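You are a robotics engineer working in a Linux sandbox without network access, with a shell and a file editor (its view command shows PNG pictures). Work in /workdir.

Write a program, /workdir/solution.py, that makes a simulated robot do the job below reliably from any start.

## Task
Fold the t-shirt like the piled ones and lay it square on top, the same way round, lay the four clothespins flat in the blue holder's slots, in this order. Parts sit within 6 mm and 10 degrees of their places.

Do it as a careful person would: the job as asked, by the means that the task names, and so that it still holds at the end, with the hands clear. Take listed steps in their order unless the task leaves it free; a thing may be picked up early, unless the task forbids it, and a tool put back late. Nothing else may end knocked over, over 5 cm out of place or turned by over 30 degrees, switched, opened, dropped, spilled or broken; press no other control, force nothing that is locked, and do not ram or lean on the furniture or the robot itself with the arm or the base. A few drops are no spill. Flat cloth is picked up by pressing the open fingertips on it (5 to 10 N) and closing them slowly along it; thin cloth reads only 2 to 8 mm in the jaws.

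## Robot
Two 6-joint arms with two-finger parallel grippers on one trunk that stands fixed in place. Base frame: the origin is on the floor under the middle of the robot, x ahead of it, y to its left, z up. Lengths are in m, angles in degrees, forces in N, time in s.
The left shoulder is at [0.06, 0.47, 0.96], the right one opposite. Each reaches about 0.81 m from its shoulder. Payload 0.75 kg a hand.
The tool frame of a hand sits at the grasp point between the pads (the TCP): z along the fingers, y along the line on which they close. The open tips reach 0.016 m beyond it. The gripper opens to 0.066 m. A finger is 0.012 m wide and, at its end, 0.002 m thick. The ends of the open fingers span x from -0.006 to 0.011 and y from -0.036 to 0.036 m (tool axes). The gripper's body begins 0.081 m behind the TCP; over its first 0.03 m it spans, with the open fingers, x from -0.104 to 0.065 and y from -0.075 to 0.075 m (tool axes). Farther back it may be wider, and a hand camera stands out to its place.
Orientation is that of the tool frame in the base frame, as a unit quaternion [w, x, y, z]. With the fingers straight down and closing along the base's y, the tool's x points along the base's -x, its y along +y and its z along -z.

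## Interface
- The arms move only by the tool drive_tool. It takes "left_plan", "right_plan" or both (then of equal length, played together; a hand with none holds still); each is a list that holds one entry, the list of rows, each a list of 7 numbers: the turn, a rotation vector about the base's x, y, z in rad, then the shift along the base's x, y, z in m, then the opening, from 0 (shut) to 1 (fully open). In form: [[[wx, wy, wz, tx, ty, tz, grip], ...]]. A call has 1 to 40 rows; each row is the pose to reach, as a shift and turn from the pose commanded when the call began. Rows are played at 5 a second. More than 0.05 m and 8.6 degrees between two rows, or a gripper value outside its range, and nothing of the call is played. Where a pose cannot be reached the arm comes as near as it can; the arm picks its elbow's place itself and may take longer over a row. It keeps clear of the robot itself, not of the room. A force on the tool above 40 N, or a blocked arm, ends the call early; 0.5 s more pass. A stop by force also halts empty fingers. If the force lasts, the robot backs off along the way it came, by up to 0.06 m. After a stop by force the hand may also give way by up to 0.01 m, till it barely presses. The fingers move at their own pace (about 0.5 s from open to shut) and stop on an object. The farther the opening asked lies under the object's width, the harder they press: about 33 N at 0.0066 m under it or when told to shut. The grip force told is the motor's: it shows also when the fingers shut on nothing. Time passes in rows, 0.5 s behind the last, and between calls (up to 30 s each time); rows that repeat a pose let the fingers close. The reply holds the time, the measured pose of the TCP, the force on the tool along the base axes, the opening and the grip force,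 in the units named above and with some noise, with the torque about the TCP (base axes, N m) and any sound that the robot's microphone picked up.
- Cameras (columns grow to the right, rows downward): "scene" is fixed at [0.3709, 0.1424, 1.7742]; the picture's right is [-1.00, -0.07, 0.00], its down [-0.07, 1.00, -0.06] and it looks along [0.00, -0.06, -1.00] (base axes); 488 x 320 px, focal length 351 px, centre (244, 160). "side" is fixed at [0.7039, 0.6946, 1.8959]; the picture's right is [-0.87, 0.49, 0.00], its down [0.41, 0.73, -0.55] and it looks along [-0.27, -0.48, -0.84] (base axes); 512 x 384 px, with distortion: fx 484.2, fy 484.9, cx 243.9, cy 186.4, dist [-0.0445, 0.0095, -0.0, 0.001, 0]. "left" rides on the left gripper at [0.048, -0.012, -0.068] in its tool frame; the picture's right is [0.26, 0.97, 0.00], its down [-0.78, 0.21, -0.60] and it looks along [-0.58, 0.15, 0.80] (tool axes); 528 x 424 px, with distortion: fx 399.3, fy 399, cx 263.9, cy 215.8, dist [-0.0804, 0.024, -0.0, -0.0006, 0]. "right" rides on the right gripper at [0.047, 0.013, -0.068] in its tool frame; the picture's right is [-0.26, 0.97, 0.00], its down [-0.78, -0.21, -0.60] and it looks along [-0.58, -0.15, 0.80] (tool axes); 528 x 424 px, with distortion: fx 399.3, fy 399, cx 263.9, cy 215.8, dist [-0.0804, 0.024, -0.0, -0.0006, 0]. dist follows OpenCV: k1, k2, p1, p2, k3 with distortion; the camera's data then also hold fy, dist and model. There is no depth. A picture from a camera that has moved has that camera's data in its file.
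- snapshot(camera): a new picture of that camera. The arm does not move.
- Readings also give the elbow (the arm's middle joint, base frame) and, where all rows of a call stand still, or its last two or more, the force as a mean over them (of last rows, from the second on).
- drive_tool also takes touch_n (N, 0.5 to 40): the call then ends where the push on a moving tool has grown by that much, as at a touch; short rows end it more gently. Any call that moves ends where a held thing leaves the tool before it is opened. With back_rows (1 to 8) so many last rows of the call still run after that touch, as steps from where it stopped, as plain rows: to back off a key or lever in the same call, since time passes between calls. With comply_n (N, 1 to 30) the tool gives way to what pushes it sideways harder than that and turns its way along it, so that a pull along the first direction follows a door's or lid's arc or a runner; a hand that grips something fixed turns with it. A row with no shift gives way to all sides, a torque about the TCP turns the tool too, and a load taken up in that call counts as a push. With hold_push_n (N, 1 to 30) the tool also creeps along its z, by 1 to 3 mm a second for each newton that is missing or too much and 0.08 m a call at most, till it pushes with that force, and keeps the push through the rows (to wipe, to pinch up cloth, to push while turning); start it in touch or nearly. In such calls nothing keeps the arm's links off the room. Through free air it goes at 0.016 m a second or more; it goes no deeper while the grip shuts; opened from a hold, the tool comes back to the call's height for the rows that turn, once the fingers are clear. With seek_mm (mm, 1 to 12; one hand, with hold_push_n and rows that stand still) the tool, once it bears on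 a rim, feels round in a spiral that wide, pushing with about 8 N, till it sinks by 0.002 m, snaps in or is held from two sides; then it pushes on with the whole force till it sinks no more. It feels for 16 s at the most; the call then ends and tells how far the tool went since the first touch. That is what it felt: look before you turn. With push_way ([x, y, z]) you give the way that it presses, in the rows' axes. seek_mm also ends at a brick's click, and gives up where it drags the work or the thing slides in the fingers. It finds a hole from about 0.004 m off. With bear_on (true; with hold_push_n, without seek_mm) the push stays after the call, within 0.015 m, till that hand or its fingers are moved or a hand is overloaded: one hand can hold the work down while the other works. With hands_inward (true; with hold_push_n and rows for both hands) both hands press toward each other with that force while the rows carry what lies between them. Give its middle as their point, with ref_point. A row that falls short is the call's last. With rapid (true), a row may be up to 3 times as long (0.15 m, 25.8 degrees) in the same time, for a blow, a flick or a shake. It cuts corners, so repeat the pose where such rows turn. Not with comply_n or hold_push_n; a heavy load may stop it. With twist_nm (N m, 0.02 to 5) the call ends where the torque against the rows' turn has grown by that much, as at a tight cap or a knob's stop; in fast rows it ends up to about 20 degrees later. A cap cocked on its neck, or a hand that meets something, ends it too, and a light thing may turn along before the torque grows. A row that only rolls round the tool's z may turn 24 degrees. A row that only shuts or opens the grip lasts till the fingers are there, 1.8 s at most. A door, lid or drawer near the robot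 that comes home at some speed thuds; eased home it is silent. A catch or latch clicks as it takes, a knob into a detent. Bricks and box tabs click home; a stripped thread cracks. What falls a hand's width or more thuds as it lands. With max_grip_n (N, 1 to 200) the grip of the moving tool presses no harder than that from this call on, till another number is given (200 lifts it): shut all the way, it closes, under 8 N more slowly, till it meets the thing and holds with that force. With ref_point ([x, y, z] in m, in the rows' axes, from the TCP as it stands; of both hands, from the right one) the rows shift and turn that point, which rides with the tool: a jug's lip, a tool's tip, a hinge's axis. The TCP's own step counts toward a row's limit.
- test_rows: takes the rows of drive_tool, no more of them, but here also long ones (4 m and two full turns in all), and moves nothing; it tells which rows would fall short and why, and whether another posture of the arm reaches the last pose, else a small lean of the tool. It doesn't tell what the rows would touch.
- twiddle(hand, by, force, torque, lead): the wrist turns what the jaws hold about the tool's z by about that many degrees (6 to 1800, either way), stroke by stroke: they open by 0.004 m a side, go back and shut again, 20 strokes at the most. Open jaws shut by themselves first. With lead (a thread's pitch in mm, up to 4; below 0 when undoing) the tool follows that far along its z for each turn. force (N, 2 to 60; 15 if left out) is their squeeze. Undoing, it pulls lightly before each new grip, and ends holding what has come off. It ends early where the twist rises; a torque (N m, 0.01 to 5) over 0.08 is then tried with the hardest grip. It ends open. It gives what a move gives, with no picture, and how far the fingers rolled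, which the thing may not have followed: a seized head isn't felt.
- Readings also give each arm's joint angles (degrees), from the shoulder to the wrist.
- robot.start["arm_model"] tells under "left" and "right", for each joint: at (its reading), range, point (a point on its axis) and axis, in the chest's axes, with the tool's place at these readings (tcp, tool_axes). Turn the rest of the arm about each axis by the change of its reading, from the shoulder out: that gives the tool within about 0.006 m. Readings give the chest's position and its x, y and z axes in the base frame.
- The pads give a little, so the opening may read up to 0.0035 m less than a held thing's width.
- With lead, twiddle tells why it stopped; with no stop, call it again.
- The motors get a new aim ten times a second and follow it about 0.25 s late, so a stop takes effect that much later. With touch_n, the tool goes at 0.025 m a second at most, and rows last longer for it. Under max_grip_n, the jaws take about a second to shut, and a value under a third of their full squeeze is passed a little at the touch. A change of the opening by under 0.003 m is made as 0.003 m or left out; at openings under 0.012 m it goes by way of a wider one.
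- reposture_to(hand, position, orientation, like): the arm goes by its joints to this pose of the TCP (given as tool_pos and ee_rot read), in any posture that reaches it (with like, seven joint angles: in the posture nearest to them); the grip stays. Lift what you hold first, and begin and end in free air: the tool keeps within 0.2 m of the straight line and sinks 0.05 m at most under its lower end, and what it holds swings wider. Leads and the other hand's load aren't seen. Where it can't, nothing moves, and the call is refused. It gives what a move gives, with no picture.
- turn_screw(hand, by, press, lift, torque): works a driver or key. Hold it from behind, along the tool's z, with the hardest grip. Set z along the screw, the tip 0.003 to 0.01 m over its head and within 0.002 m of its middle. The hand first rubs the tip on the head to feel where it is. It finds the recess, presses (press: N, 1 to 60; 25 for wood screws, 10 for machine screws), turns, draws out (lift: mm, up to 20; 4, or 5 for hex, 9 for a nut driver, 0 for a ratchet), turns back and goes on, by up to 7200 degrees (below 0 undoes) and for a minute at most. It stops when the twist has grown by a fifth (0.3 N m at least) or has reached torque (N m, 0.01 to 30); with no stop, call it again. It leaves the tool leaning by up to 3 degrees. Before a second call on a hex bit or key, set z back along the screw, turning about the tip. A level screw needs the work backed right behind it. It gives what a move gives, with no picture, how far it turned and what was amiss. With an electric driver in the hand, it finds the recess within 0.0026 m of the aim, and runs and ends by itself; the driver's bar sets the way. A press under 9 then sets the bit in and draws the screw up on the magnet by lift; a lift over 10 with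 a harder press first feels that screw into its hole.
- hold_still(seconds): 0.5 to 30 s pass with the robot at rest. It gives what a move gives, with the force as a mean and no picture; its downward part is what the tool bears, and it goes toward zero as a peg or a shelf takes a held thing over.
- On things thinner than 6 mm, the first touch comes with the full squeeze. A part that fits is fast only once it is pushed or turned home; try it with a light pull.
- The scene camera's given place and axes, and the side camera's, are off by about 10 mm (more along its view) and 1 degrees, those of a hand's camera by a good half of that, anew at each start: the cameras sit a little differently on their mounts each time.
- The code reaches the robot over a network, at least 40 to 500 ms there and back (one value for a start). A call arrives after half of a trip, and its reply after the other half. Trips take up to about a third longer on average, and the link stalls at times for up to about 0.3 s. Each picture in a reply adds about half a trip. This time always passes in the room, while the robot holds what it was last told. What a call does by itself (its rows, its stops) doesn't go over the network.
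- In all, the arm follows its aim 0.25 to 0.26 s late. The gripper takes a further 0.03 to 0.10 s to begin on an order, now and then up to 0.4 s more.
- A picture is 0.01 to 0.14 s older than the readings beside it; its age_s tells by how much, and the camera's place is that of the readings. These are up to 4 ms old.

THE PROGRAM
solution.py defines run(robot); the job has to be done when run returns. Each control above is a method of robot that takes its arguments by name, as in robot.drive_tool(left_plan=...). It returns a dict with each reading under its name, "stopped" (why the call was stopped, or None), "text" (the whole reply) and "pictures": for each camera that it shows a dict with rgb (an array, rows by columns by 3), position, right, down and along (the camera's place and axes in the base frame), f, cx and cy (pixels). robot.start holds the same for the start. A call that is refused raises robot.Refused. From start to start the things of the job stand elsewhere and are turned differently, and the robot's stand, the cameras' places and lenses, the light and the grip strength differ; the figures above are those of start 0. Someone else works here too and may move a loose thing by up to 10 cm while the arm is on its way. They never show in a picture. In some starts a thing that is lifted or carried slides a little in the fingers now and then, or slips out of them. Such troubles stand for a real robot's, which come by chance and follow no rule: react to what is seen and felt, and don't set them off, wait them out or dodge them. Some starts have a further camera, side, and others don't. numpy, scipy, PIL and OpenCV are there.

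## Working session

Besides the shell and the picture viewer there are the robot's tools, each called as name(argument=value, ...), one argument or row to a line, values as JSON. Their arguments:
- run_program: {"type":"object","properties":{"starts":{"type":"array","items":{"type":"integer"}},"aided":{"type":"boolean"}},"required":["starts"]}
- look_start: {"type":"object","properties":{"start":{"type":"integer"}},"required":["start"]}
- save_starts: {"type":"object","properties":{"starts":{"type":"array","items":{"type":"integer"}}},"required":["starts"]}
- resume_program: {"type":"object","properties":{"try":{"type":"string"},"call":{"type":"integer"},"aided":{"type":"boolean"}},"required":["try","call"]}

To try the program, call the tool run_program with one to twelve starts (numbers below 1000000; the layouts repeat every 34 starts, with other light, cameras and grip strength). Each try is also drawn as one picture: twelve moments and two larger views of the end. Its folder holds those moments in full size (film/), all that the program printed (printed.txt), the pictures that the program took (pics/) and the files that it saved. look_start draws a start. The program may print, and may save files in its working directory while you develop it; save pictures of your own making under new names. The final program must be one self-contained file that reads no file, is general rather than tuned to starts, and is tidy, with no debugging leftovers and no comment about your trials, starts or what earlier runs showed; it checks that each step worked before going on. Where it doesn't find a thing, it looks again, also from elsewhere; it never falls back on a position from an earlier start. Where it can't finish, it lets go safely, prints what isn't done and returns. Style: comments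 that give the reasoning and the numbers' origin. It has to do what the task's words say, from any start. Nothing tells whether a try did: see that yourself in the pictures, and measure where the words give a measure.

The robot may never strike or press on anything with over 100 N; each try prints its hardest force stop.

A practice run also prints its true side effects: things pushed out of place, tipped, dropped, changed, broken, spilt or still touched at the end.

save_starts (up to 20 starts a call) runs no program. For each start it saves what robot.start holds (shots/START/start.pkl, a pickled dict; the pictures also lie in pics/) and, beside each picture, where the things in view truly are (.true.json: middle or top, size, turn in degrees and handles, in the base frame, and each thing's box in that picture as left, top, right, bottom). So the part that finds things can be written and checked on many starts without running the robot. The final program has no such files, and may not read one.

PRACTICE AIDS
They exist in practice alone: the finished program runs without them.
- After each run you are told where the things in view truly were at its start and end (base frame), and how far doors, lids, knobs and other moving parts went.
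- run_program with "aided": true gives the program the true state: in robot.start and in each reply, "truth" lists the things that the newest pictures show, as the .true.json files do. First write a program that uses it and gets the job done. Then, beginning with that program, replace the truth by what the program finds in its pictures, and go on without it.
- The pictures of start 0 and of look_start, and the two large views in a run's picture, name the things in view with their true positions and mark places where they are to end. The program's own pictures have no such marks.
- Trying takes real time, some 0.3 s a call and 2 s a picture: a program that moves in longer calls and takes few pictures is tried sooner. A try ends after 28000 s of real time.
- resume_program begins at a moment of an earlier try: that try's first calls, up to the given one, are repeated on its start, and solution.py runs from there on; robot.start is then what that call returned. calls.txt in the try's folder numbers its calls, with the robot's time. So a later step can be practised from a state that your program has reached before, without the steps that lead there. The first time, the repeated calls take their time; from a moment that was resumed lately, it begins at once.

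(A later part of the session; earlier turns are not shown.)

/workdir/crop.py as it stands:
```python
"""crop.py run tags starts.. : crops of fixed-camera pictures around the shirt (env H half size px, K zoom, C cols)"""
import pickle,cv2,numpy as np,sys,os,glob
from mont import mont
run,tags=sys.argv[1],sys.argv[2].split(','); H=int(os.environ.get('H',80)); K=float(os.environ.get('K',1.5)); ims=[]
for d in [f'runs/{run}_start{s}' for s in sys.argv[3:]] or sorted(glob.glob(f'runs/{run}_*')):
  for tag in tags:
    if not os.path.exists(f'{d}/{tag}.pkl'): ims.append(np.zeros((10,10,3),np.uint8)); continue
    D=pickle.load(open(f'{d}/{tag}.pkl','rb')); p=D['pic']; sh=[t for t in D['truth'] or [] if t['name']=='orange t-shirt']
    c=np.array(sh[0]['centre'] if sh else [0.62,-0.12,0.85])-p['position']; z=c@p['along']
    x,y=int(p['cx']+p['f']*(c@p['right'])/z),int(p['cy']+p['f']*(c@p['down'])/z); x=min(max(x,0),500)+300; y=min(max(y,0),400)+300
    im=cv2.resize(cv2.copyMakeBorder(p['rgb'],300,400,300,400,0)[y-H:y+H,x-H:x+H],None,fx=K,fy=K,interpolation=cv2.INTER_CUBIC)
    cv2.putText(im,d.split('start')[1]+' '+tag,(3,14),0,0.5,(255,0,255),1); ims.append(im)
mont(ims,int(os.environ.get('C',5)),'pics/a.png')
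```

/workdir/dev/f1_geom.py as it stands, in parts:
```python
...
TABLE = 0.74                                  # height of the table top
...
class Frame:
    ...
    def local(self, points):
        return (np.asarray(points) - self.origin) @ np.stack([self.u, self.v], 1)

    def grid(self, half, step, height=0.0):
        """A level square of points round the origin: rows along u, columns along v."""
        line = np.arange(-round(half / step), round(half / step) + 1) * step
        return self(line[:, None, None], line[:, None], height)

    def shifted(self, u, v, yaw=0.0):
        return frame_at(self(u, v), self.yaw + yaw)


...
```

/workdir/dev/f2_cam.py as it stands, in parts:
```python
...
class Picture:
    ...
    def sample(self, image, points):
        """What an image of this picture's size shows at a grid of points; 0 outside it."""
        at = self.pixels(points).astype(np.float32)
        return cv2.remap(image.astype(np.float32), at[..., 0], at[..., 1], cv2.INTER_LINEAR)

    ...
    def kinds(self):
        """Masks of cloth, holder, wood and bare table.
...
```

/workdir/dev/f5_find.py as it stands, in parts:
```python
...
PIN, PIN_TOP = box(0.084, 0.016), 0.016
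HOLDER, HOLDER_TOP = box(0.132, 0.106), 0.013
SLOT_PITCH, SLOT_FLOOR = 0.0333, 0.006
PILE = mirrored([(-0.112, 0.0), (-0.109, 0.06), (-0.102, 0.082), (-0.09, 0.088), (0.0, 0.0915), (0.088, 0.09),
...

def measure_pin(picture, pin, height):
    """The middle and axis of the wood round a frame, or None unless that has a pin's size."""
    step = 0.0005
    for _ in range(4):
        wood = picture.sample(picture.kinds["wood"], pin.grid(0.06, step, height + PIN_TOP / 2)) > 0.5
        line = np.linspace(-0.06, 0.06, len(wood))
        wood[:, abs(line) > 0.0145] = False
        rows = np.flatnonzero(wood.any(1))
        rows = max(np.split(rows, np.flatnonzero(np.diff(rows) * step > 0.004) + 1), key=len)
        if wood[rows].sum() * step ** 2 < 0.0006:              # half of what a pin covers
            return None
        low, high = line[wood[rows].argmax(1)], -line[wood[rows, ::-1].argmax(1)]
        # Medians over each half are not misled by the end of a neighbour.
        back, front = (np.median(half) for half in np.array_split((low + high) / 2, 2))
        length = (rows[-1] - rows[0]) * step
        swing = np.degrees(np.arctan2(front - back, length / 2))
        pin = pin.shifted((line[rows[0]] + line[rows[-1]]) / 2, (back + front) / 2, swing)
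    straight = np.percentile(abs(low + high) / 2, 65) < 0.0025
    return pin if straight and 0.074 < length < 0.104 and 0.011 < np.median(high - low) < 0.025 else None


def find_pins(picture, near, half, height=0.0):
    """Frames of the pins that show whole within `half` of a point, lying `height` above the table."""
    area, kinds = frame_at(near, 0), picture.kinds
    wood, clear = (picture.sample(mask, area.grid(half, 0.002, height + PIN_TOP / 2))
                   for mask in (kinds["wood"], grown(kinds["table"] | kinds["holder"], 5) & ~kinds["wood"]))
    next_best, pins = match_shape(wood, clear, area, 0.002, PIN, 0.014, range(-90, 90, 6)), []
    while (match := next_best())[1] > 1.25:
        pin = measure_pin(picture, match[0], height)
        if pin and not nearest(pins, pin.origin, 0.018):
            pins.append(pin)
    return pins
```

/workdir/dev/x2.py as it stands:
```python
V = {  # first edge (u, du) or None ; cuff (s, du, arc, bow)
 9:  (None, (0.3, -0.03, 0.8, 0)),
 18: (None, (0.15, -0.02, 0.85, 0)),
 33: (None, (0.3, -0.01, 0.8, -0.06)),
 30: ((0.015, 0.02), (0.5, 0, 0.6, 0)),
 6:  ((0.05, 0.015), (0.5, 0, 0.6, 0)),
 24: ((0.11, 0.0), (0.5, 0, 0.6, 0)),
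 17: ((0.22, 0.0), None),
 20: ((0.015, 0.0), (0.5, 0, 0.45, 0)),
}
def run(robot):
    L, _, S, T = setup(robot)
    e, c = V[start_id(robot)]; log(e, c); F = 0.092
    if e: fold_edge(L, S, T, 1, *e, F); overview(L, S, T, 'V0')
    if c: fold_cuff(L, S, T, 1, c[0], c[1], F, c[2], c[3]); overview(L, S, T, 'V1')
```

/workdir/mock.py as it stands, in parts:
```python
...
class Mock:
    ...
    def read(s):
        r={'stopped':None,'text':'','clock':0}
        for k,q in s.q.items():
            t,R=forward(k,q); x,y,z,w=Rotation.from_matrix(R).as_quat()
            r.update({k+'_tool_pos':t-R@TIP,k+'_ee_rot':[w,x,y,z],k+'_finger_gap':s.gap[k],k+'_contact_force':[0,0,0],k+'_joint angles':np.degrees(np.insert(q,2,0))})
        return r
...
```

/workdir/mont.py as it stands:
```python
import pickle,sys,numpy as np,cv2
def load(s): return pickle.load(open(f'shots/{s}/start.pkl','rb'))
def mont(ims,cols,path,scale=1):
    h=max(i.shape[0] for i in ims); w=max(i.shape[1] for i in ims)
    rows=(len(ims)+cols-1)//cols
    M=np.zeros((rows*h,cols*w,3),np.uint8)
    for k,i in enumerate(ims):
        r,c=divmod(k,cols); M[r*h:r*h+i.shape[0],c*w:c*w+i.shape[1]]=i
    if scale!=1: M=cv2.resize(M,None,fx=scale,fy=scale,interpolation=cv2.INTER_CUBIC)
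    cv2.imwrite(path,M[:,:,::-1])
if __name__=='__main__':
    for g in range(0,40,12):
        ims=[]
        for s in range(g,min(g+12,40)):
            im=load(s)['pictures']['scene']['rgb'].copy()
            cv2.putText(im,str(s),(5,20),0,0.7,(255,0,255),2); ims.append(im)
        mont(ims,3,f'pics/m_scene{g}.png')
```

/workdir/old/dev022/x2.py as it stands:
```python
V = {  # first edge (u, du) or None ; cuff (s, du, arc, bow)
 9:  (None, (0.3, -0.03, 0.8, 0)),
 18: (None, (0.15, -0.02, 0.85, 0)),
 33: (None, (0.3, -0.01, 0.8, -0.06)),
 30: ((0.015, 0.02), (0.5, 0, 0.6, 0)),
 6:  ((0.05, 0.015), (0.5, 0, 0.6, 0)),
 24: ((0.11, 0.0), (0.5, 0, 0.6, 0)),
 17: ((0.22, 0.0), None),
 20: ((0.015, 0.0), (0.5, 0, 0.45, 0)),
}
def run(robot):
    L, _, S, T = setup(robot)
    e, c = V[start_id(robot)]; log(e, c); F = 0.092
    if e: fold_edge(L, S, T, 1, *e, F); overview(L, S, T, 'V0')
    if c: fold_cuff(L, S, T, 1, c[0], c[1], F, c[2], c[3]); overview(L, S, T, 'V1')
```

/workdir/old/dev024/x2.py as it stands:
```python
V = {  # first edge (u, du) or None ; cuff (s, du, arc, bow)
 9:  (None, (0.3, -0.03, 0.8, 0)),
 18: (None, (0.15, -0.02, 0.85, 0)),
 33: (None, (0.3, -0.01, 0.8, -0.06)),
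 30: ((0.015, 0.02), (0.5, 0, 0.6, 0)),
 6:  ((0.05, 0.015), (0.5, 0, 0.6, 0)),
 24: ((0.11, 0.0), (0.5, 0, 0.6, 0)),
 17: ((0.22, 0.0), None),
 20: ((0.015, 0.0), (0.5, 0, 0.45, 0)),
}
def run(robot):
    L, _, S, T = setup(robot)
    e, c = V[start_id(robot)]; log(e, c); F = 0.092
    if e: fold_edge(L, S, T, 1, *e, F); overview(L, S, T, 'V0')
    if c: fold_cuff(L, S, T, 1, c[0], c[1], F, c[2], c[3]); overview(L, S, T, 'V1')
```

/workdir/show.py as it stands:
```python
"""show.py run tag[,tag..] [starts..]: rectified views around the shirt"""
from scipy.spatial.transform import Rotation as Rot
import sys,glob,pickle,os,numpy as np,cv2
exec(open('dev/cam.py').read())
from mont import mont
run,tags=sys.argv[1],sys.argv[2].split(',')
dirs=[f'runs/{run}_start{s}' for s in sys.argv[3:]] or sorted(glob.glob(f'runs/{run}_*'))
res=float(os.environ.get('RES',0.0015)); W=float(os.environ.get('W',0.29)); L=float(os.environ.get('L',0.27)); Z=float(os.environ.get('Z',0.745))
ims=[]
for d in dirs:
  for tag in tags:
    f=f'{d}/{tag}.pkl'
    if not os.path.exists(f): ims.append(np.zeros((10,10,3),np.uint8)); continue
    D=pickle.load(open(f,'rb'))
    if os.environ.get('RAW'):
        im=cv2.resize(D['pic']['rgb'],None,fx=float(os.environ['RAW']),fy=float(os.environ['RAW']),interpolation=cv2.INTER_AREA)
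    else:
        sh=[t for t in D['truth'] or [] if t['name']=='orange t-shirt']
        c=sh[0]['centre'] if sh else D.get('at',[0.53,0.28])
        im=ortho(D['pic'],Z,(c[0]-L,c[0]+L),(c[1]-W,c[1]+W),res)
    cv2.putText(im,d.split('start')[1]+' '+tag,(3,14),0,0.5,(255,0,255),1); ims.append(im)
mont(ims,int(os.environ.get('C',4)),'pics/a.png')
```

View /workdir/pics/a.png

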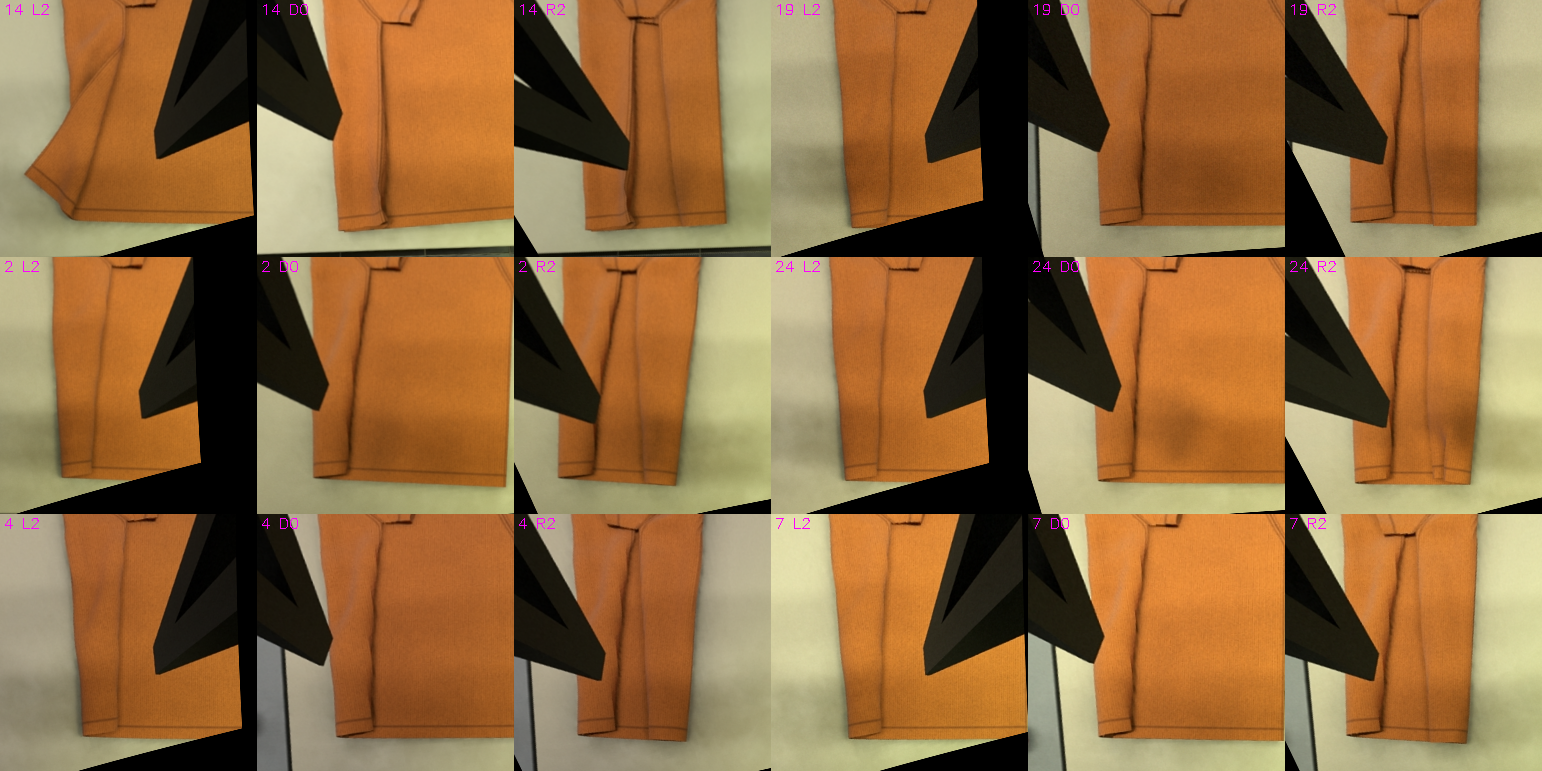

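```bash
cd /workdir && ls runs/010_start*/ -d | tr '\n' ' '; ls runs/010_start0 | tr '\n' ' '; echo; cat runs/010_start0/solution.py | sed -n '/^VAR/,$p' | cut -c1-220 | head -60; ls runs/011_start0 | tr '\n' ' '
```

```text
runs/010_start17/ runs/010_start18/ runs/010_start20/ runs/010_start24/ runs/010_start30/ runs/010_start33/ runs/010_start6/ runs/010_start9/ 
C0.pkl C1.pkl C2.pkl C3.pkl C4.pkl C5.pkl C6.pkl C7.pkl C8.pkl C9.pkl V1.pkl V2.pkl V3.pkl V3s.pkl V4.pkl V5.pkl calls.txt clv.pkl crv.pkl film film.png hang.pkl hh.pkl hr.pkl log.txt mid.pkl pics press.pkl printed.txt s0.pkl s1.pkl s2.pkl solution.py tow.pkl turned.pkl y0.pkl y1.pkl y2.pkl y3.pkl y4.pkl y5.pkl ls: cannot access 'runs/010_start0': No such file or directory
cat: runs/010_start0/solution.py: No such file or directory
```

```bash
cd /workdir && ls runs/010_start6 | tr '\n' ' '; echo; grep -n -A12 'VARIANTS\|^PLAN' dev/x2.py dev/x1.py | cut -c1-260 | head -50; for d in runs/010_start*; do echo $d; grep '>>' $d/log.txt | cut -c1-170 | head -3; done
```

```text
C0.pkl C1.pkl C2.pkl C3.pkl C4.pkl C5.pkl V0.pkl V1.pkl calls.txt cv.pkl film film.png log.txt pics printed.txt solution.py 
runs/010_start17
>> V0 [(-1, -165, 2), (51, 153, 2), (237, 173, 1), (348, -243, 2), (425, 12, 2)] 0.86 27
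runs/010_start18
>> cv [(0, -167, 2), (0, 167, 2), (347, 252, 3), (346, -252, 3), (434, 0, 2)] 1.0 8
>> V1 [(1, -167, 2), (0, 156, 19), (316, -45, 9), (353, -244, 2), (423, 13, 2)] 0.82 31
runs/010_start20
>> V0 [(-9, -155, 2), (6, 38, 19), (295, 230, 2), (336, -247, 2), (426, 6, 2)] 0.92 26
>> cv [(-9, -155, 2), (6, 38, 19), (295, 230, 2), (336, -247, 2), (426, 6, 2)] 0.92 26
>> V1 [(-21, -156, 2), (4, 38, 18), (316, -61, 13), (313, -261, 2), (408, -19, 2)] 0.78 31
runs/010_start24
>> V0 [(-3, -162, 2), (52, 105, 21), (292, 237, 2), (346, -246, 2), (426, 9, 2)] 0.92 36
>> cv [(-3, -162, 2), (52, 105, 21), (292, 237, 2), (346, -246, 2), (426, 9, 2)] 0.92 36
>> V1 [(-3, -162, 2), (56, 98, 27), (328, -45, 6), (348, -243, 2), (418, 9, 2)] 0.76 35
runs/010_start30
>> V0 [(-10, -155, 2), (29, 42, 18), (322, 246, 1), (335, -249, 2), (427, 3, 2)] 0.96 27
>> cv [(-10, -155, 2), (29, 42, 18), (322, 246, 1), (335, -249, 2), (427, 3, 2)] 0.96 27
>> V1 [(-11, -155, 2), (29, 36, 16), (311, -56, 22), (335, -247, 2), (419, 0, 2)] 0.78 31
runs/010_start33
>> cv [(0, -167, 2), (0, 167, 2), (347, 252, 3), (346, -250, 3), (435, 0, 2)] 1.0 8
>> V1 [(2, -167, 2), (-7, 117, 14), (323, -26, 5), (360, -232, 3), (408, 29, 2)] 0.78 35
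runs/010_start6
>> V0 [(-8, -158, 2), (21, 31, 15), (310, 245, 2), (340, -246, 2), (425, 8, 2)] 0.94 29
>> cv [(-8, -158, 2), (21, 31, 15), (310, 245, 2), (340, -246, 2), (425, 8, 2)] 0.94 29
>> V1 [(-8, -159, 2), (16, 23, 13), (334, -42, 5), (342, -244, 2), (420, 9, 2)] 0.79 32
runs/010_start9
>> cv [(0, -167, 2), (0, 167, 2), (346, 252, 3), (345, -253, 3), (434, 0, 2)] 1.0 8
>> V1 [(2, -167, 2), (-3, 145, 25), (303, -13, 6), (351, -246, 2), (427, 11, 2)] 0.82 35
```

```bash
cd /workdir && for s in 14 18 19 2 24 25 3 30 4 7 8 9; do echo -n "$s "; sed -n '/== Y/,/== E/p' runs/024_start$s/log.txt | grep -E 'pinch|^hung|^laid|fit' | sed -E 's/np.float64//; s/ z=.*//; s/t=[0-9.]+ //; s/pinch True/p/; s/tip=//; s/ +/ /g; s/fit cloth.*\] ([0-9.]+)$/yaw \1/' | tr '\n' ' ' | cut -c1-260; echo; done; C=6 RAW=0.5 python3 show.py 024 hung,laid 14 19 24 4 7 9
```

```text
14  yaw 199.9  yaw 197.9 p l [34.7 8.2 9.1] p r [38.3 -2.3 5.8] hung l [-125.1 61.1 245.1] hung r [-117.4 -59. 256.7] laid l [51.1 65.7 69.1] laid r [ 46.8 -67.1 71.6] 

18  yaw 195.8  yaw 195.0 p l [30.1 7.3 8.5] p r [40.1 -3.6 6.5] hung l [-128.8 59.8 251. ] hung r [-133.7 -61.6 254. ] laid l [40.3 62.3 61.5] laid r [ 37.9 -69. 67. ] 

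19  yaw 192.0  yaw 190.5 p l [33.5 -0.3 8.1] p r [37.1 -7.6 7.1] hung l [-128.9 64.3 260.4] hung r [-130.5 -66.3 260.4] laid l [46. 70.4 70.9] laid r [ 41.4 -62.1 65.2] 

2  yaw 200.9  yaw 199.9 p l [30.1 0. 8.7] p r [34.2 -1.5 4.3] hung l [-128.5 63.3 247. ] hung r [-124.2 -64.2 259.8] laid l [49.5 71.9 67.9] laid r [ 42.6 -65.9 67.9] 

24  yaw 196.5  yaw 196.5 p l [28. 4.8 8.8] p r [23.2 -7.9 4. ] hung l [-129.8 74.5 246.9] hung r [-134.1 -70.9 267. ] laid l [43.5 83.2 70.5] laid r [ 42.7 -80. 67.8] 

25  yaw 200.2  yaw 200.0 p l [31.2 4.6 8.1] p r [34.5 -2.4 4.4] hung l [-131.6 61.5 246.4] hung r [-124.9 -63.1 265.9] laid l [45.5 68.7 71. ] laid r [ 40.6 -68.4 66.8] 

3  yaw 189.1  yaw 188.3 p l [28.9 -1.1 6.1] p r [33.8 -0.5 6.4] hung l [-131.1 65.2 246.9] hung r [-128.1 -64.9 258.7] laid l [55.9 71.2 70.1] laid r [ 46.8 -68.9 67.8] 

30  yaw 196.9  yaw 196.3 p l [40.6 0.9 8.7] p r [32.5 -6.7 5.1] hung l [-132.9 63.7 247.3] hung r [-137.4 -56. 262.5] laid l [44. 66.5 67.9] laid r [ 43.7 -66.8 71. ] 

4  yaw 199.1  yaw 198.2 p l [34.2 4.3 8.6] p r [32.7 -0.7 4.9] hung l [-129.1 60.5 245.7] hung r [-123. -63.7 264.3] laid l [44.4 69.7 72.1] laid r [ 39.8 -67.8 66.2] 

7  yaw 201.7  yaw 201.8 p l [32. 1.2 9.1] p r [29.6 -2.9 4.9] hung l [-129.8 66.7 248.4] hung r [-130.4 -62.7 259.9] laid l [51.1 71.8 70.9] laid r [ 46. -71.1 68.1] 

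8  yaw 195.0  yaw 194.4 p l [30.4 1.4 8.9] p r [35.2 -2.6 5.2] hung l [-128. 65.5 244.4] hung r [-126.4 -62.3 264.2] laid l [44.9 69.4 71.2] laid r [ 40.8 -66.5 66.3] 

9  yaw 203.7  yaw 202.6 p l [33.2 2.3 10.4] p r [35. 1.3 5.3] hung l [-129.1 63. 245.4] hung r [-129.2 -59.5 267.1] laid l [38.6 67. 70.8] laid r [ 34.7 -66.1 66.9] 
```

View /workdir/pics/a.png

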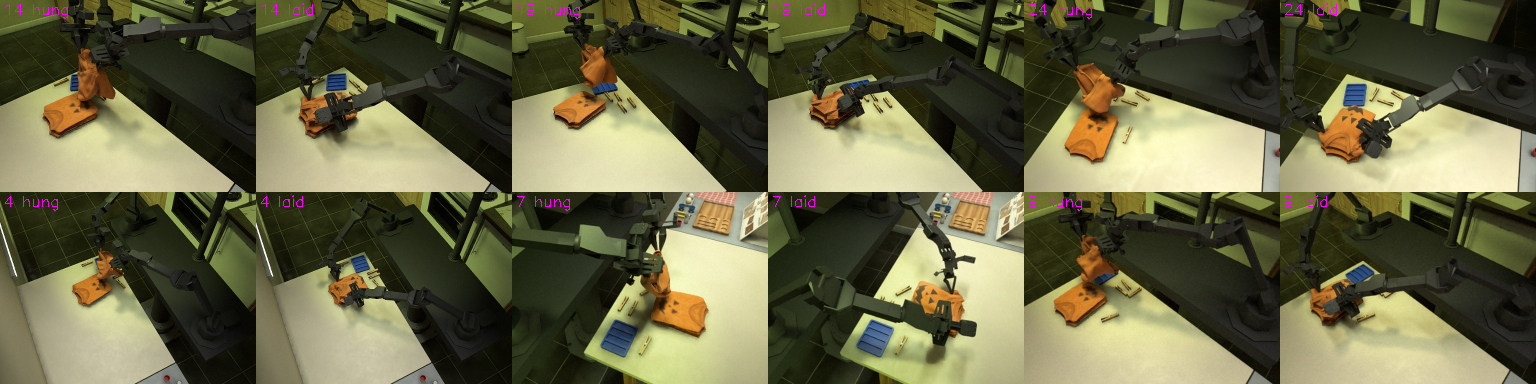

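```bash
cd /workdir && for s in 14 18 19 2 24 25 3 30 4 7 8 9; do echo -n "$s "; sed -n '/== H/,/== T/p' runs/024_start$s/log.txt | grep -E 'pinch|^top|^down|>> top|fit' | sed -E 's/np.float64//; s/ z=.*gap=/ g/; s/t=[0-9.]+ //; s/pinch True/p/; s/tip=//; s/ +/ /g; s/fit cloth.*\) \[ ?[0-9.]+ ([0-9]+)\.\].*\] (-?[0-9.]+)$/w\1 y\2/; s/>> top.*\(([0-9]+, -?[0-9]+), [0-9]+\)\].*/neck \1/; s/\.[0-9]( |\])/\1/g; s/g0.00/g/' | tr '\n' ' ' | cut -c1-260; echo; done; python3 crop.py 024 top,down 14 19 24 4 7 9 2>&1 | tail -2
```

```text
14  w192 y0.6  w189 y-4.0  w184 y4.3 p l [18. -2 8] g42  p r [4. 5 5] g32  neck 258, 30 top l [ -2 72 250] g38  top r [ 5 -73 241] g32  down l [206 70 24] g38  down r [205 -74 29] g32  

18  w192 y2.7  w159 y-6.0  w187 y4.0 p l [12 -5 10] g71  p r [9 8 9] g71  neck 262, 9 top l [ -0. 56 248] g54  top r [ 1 -56 237] g58  down l [206 54 27] g54  down r [206 -54 34] g58  

19  w192 y8.5  w171 y-2.0  w185 y15.5 p l [14 -1 9] g39  p r [3 7 7. ] g26  neck 248, 20 top l [ 2 60 249] g39  top r [ 5 -65 245] g26  down l [208 63 30. ] g39  down r [204. -60 28] g26  

2  w192 y7.3  w171 y-1.9  w187 y11.7 p l [16 -2 9] g43  p r [6 7 6] g51  neck 256, 16 top l [ -0 64 248] g27  top r [ 6. -64 243] g27  down l [209 62 29] g27  down r [203 -60 29] g27  

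24  w192 y8.5  w169 y-1.1  w195 y14.7 p l [18 -4 11] g38  p r [14 9 6] g46  neck 257, 24 top l [ -4 63 248] g35  top r [ 3 -64 240] g43  down l [208 59 29] g38  down r [203 -57 28] g41  

25  w192 y8.1  w171 y-0.6  w184 y10.5 p l [ 8 -2 10] g54  p r [7 7 7] g62  neck 260, 9 top l [ 6 61 252] g38  top r [ 5 -63 239] g3  down l [208 61 28] g35  down r [200 -59 31] g3  

3  w192 y5.2  w163 y-4.2  w185 y7.1 p l [18 -2 10] g65  p r [9 7 8] g61  neck 251, 15 top l [ -4 59 249] g42  top r [ 3 -57 240] g3  down l [209 56 26] g42  down r [202 -58. 30] g3  

30  w192 y4.1  w168 y-3.5  w189 y4.8 p l [12 0 9] g35  p r [9 7 8] g2  neck 254, 13 top l [ 0 61 250] g35  top r [ 8 -64 243] g2  down l [207 60 27] g35  down r [200 -58 31] g2  

4  w192 y6.0  w153 y-9.4  w179 y9.6 p l [10 -1 10] g62  p r [4 5 9] g62  neck 248, 13 top l [ 3 49 252] g27  top r [ 4 -51 244] g57  down l [206 49 27] g27  down r [204 -46 32] g54  

7  w192 y3.3  w167 y-4.6  w183 y3.8 p l [18. -2 9] g74  p r [12 5 6] g42  neck 258, -1 top l [ 0 63 250] g48  top r [ 0 -59 241] g38  down l [204 59 27] g48  down r [203 -61 31] g38  

8  w192 y1.8  w172 y-4.6  w188 y3.9 p l [12 -1. 8] g65  p r [4 3 7] g37  neck 245, 19 top l [ 4 64 252] g37  top r [ 6 -64 243] g36  down l [207 63 28] g37  down r [203. -63 32] g34  

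9  w192 y3.6  w160 y-6.1  w186 y5.1 p l [16 -1 11] g37  p r [13 3. 8] g41  neck 249, 9 top l [ -4 60 249] g33  top r [ 3 -56 243] g41  down l [207 58 27] g33  down r [205 -60 33. ] g41  
```

View /workdir/pics/a.png

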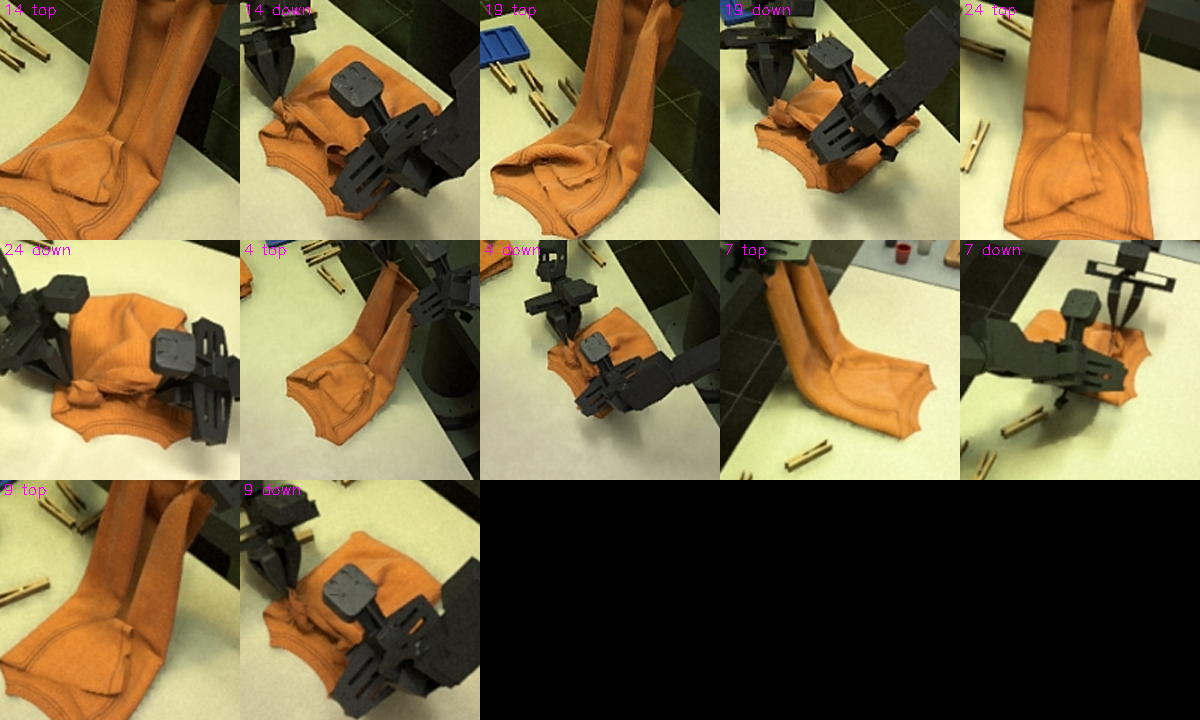

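```bash
cd /workdir
python3 - <<'E'
s=open('dev/f5_find.py').read()
s=s.replace("SLOT_PITCH, SLOT_FLOOR = 0.0333, 0.006","SLOT_PITCH, SLOT_FLOOR = 0.032, 0.006       # a slot leaves a pin 3 mm of play on every side")
a=s.index('def measure_pin'); b=s.index('def find_pins')
s=s[:a]+'''def measure_pin(picture, pin, height):
    """The middle and axis of the wood round a frame, or None unless that has a pin's size."""
    step, length = 0.0005, np.ptp(PIN[:, 0])
    for _ in range(4):
        wood = picture.sample(picture.kinds["wood"], pin.grid(0.065, step, height + PIN_TOP / 2)) > 0.5
        line = np.linspace(-0.065, 0.065, len(wood))
        wood[:, abs(line) > 0.0155] = False
        rows = np.flatnonzero(wood.any(1))
        rows = max(np.split(rows, np.flatnonzero(np.diff(rows) * step > 0.004) + 1), key=len)
        if wood[rows].sum() * step ** 2 < 0.0006:              # half of what a pin covers
            return None
        # Seen at a slant, an end's top or foot stands out beyond its place at half height.
        ends = line[rows[[0, -1]]]
        slant = abs(ends - pin.local(picture.place)[0]) / (picture.place[2] - TABLE - height)
        ends = ends + slant * [PIN_TOP / 2, -PIN_TOP / 2]
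        if ends[1] - ends[0] > length + 0.008:                 # a neighbour touches one end: go by the other
            ends = ends[0] + [0, length] if -ends[0] < ends[1] else ends[1] - [length, 0]
            rows = rows[(line[rows] > ends[0] + 0.004) & (line[rows] < ends[1] - 0.004)]
        low, high = line[wood[rows].argmax(1)], -line[wood[rows, ::-1].argmax(1)]
        # Medians over each half are not misled by the end of a neighbour.
        back, front = (np.median(half) for half in np.array_split((low + high) / 2, 2))
        pin = pin.shifted(ends.mean(), (back + front) / 2, np.degrees(np.arctan2(front - back, length / 2)))
    straight = np.percentile(abs(low + high) / 2, 65) < 0.0025
    whole = abs(line[rows[[0, -1]]]).max() < 0.055 and ends[1] - ends[0] > length - 0.01
    return pin if straight and whole and 0.01 < np.median(high - low) < 0.029 else None


'''+s[b:]
open('dev/f5_find.py','w').write(s)
E
time python3 pinstat.py 'runs/02[14]_*/[SK]*.pkl' 'runs/021_start[2379]/P?.pkl' 'runs/021_start[2379]/P1?.pkl'
```

```text
266 hit 380 miss 22 false 17
108 rms [1.9 1.2 0.8] max [4.  4.  6.2]
272 rms [2.3 2.  0.7] max [9.  7.  4.9]
real	1m34.722s
user	3m0.025s
sys	0m2.511s
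```

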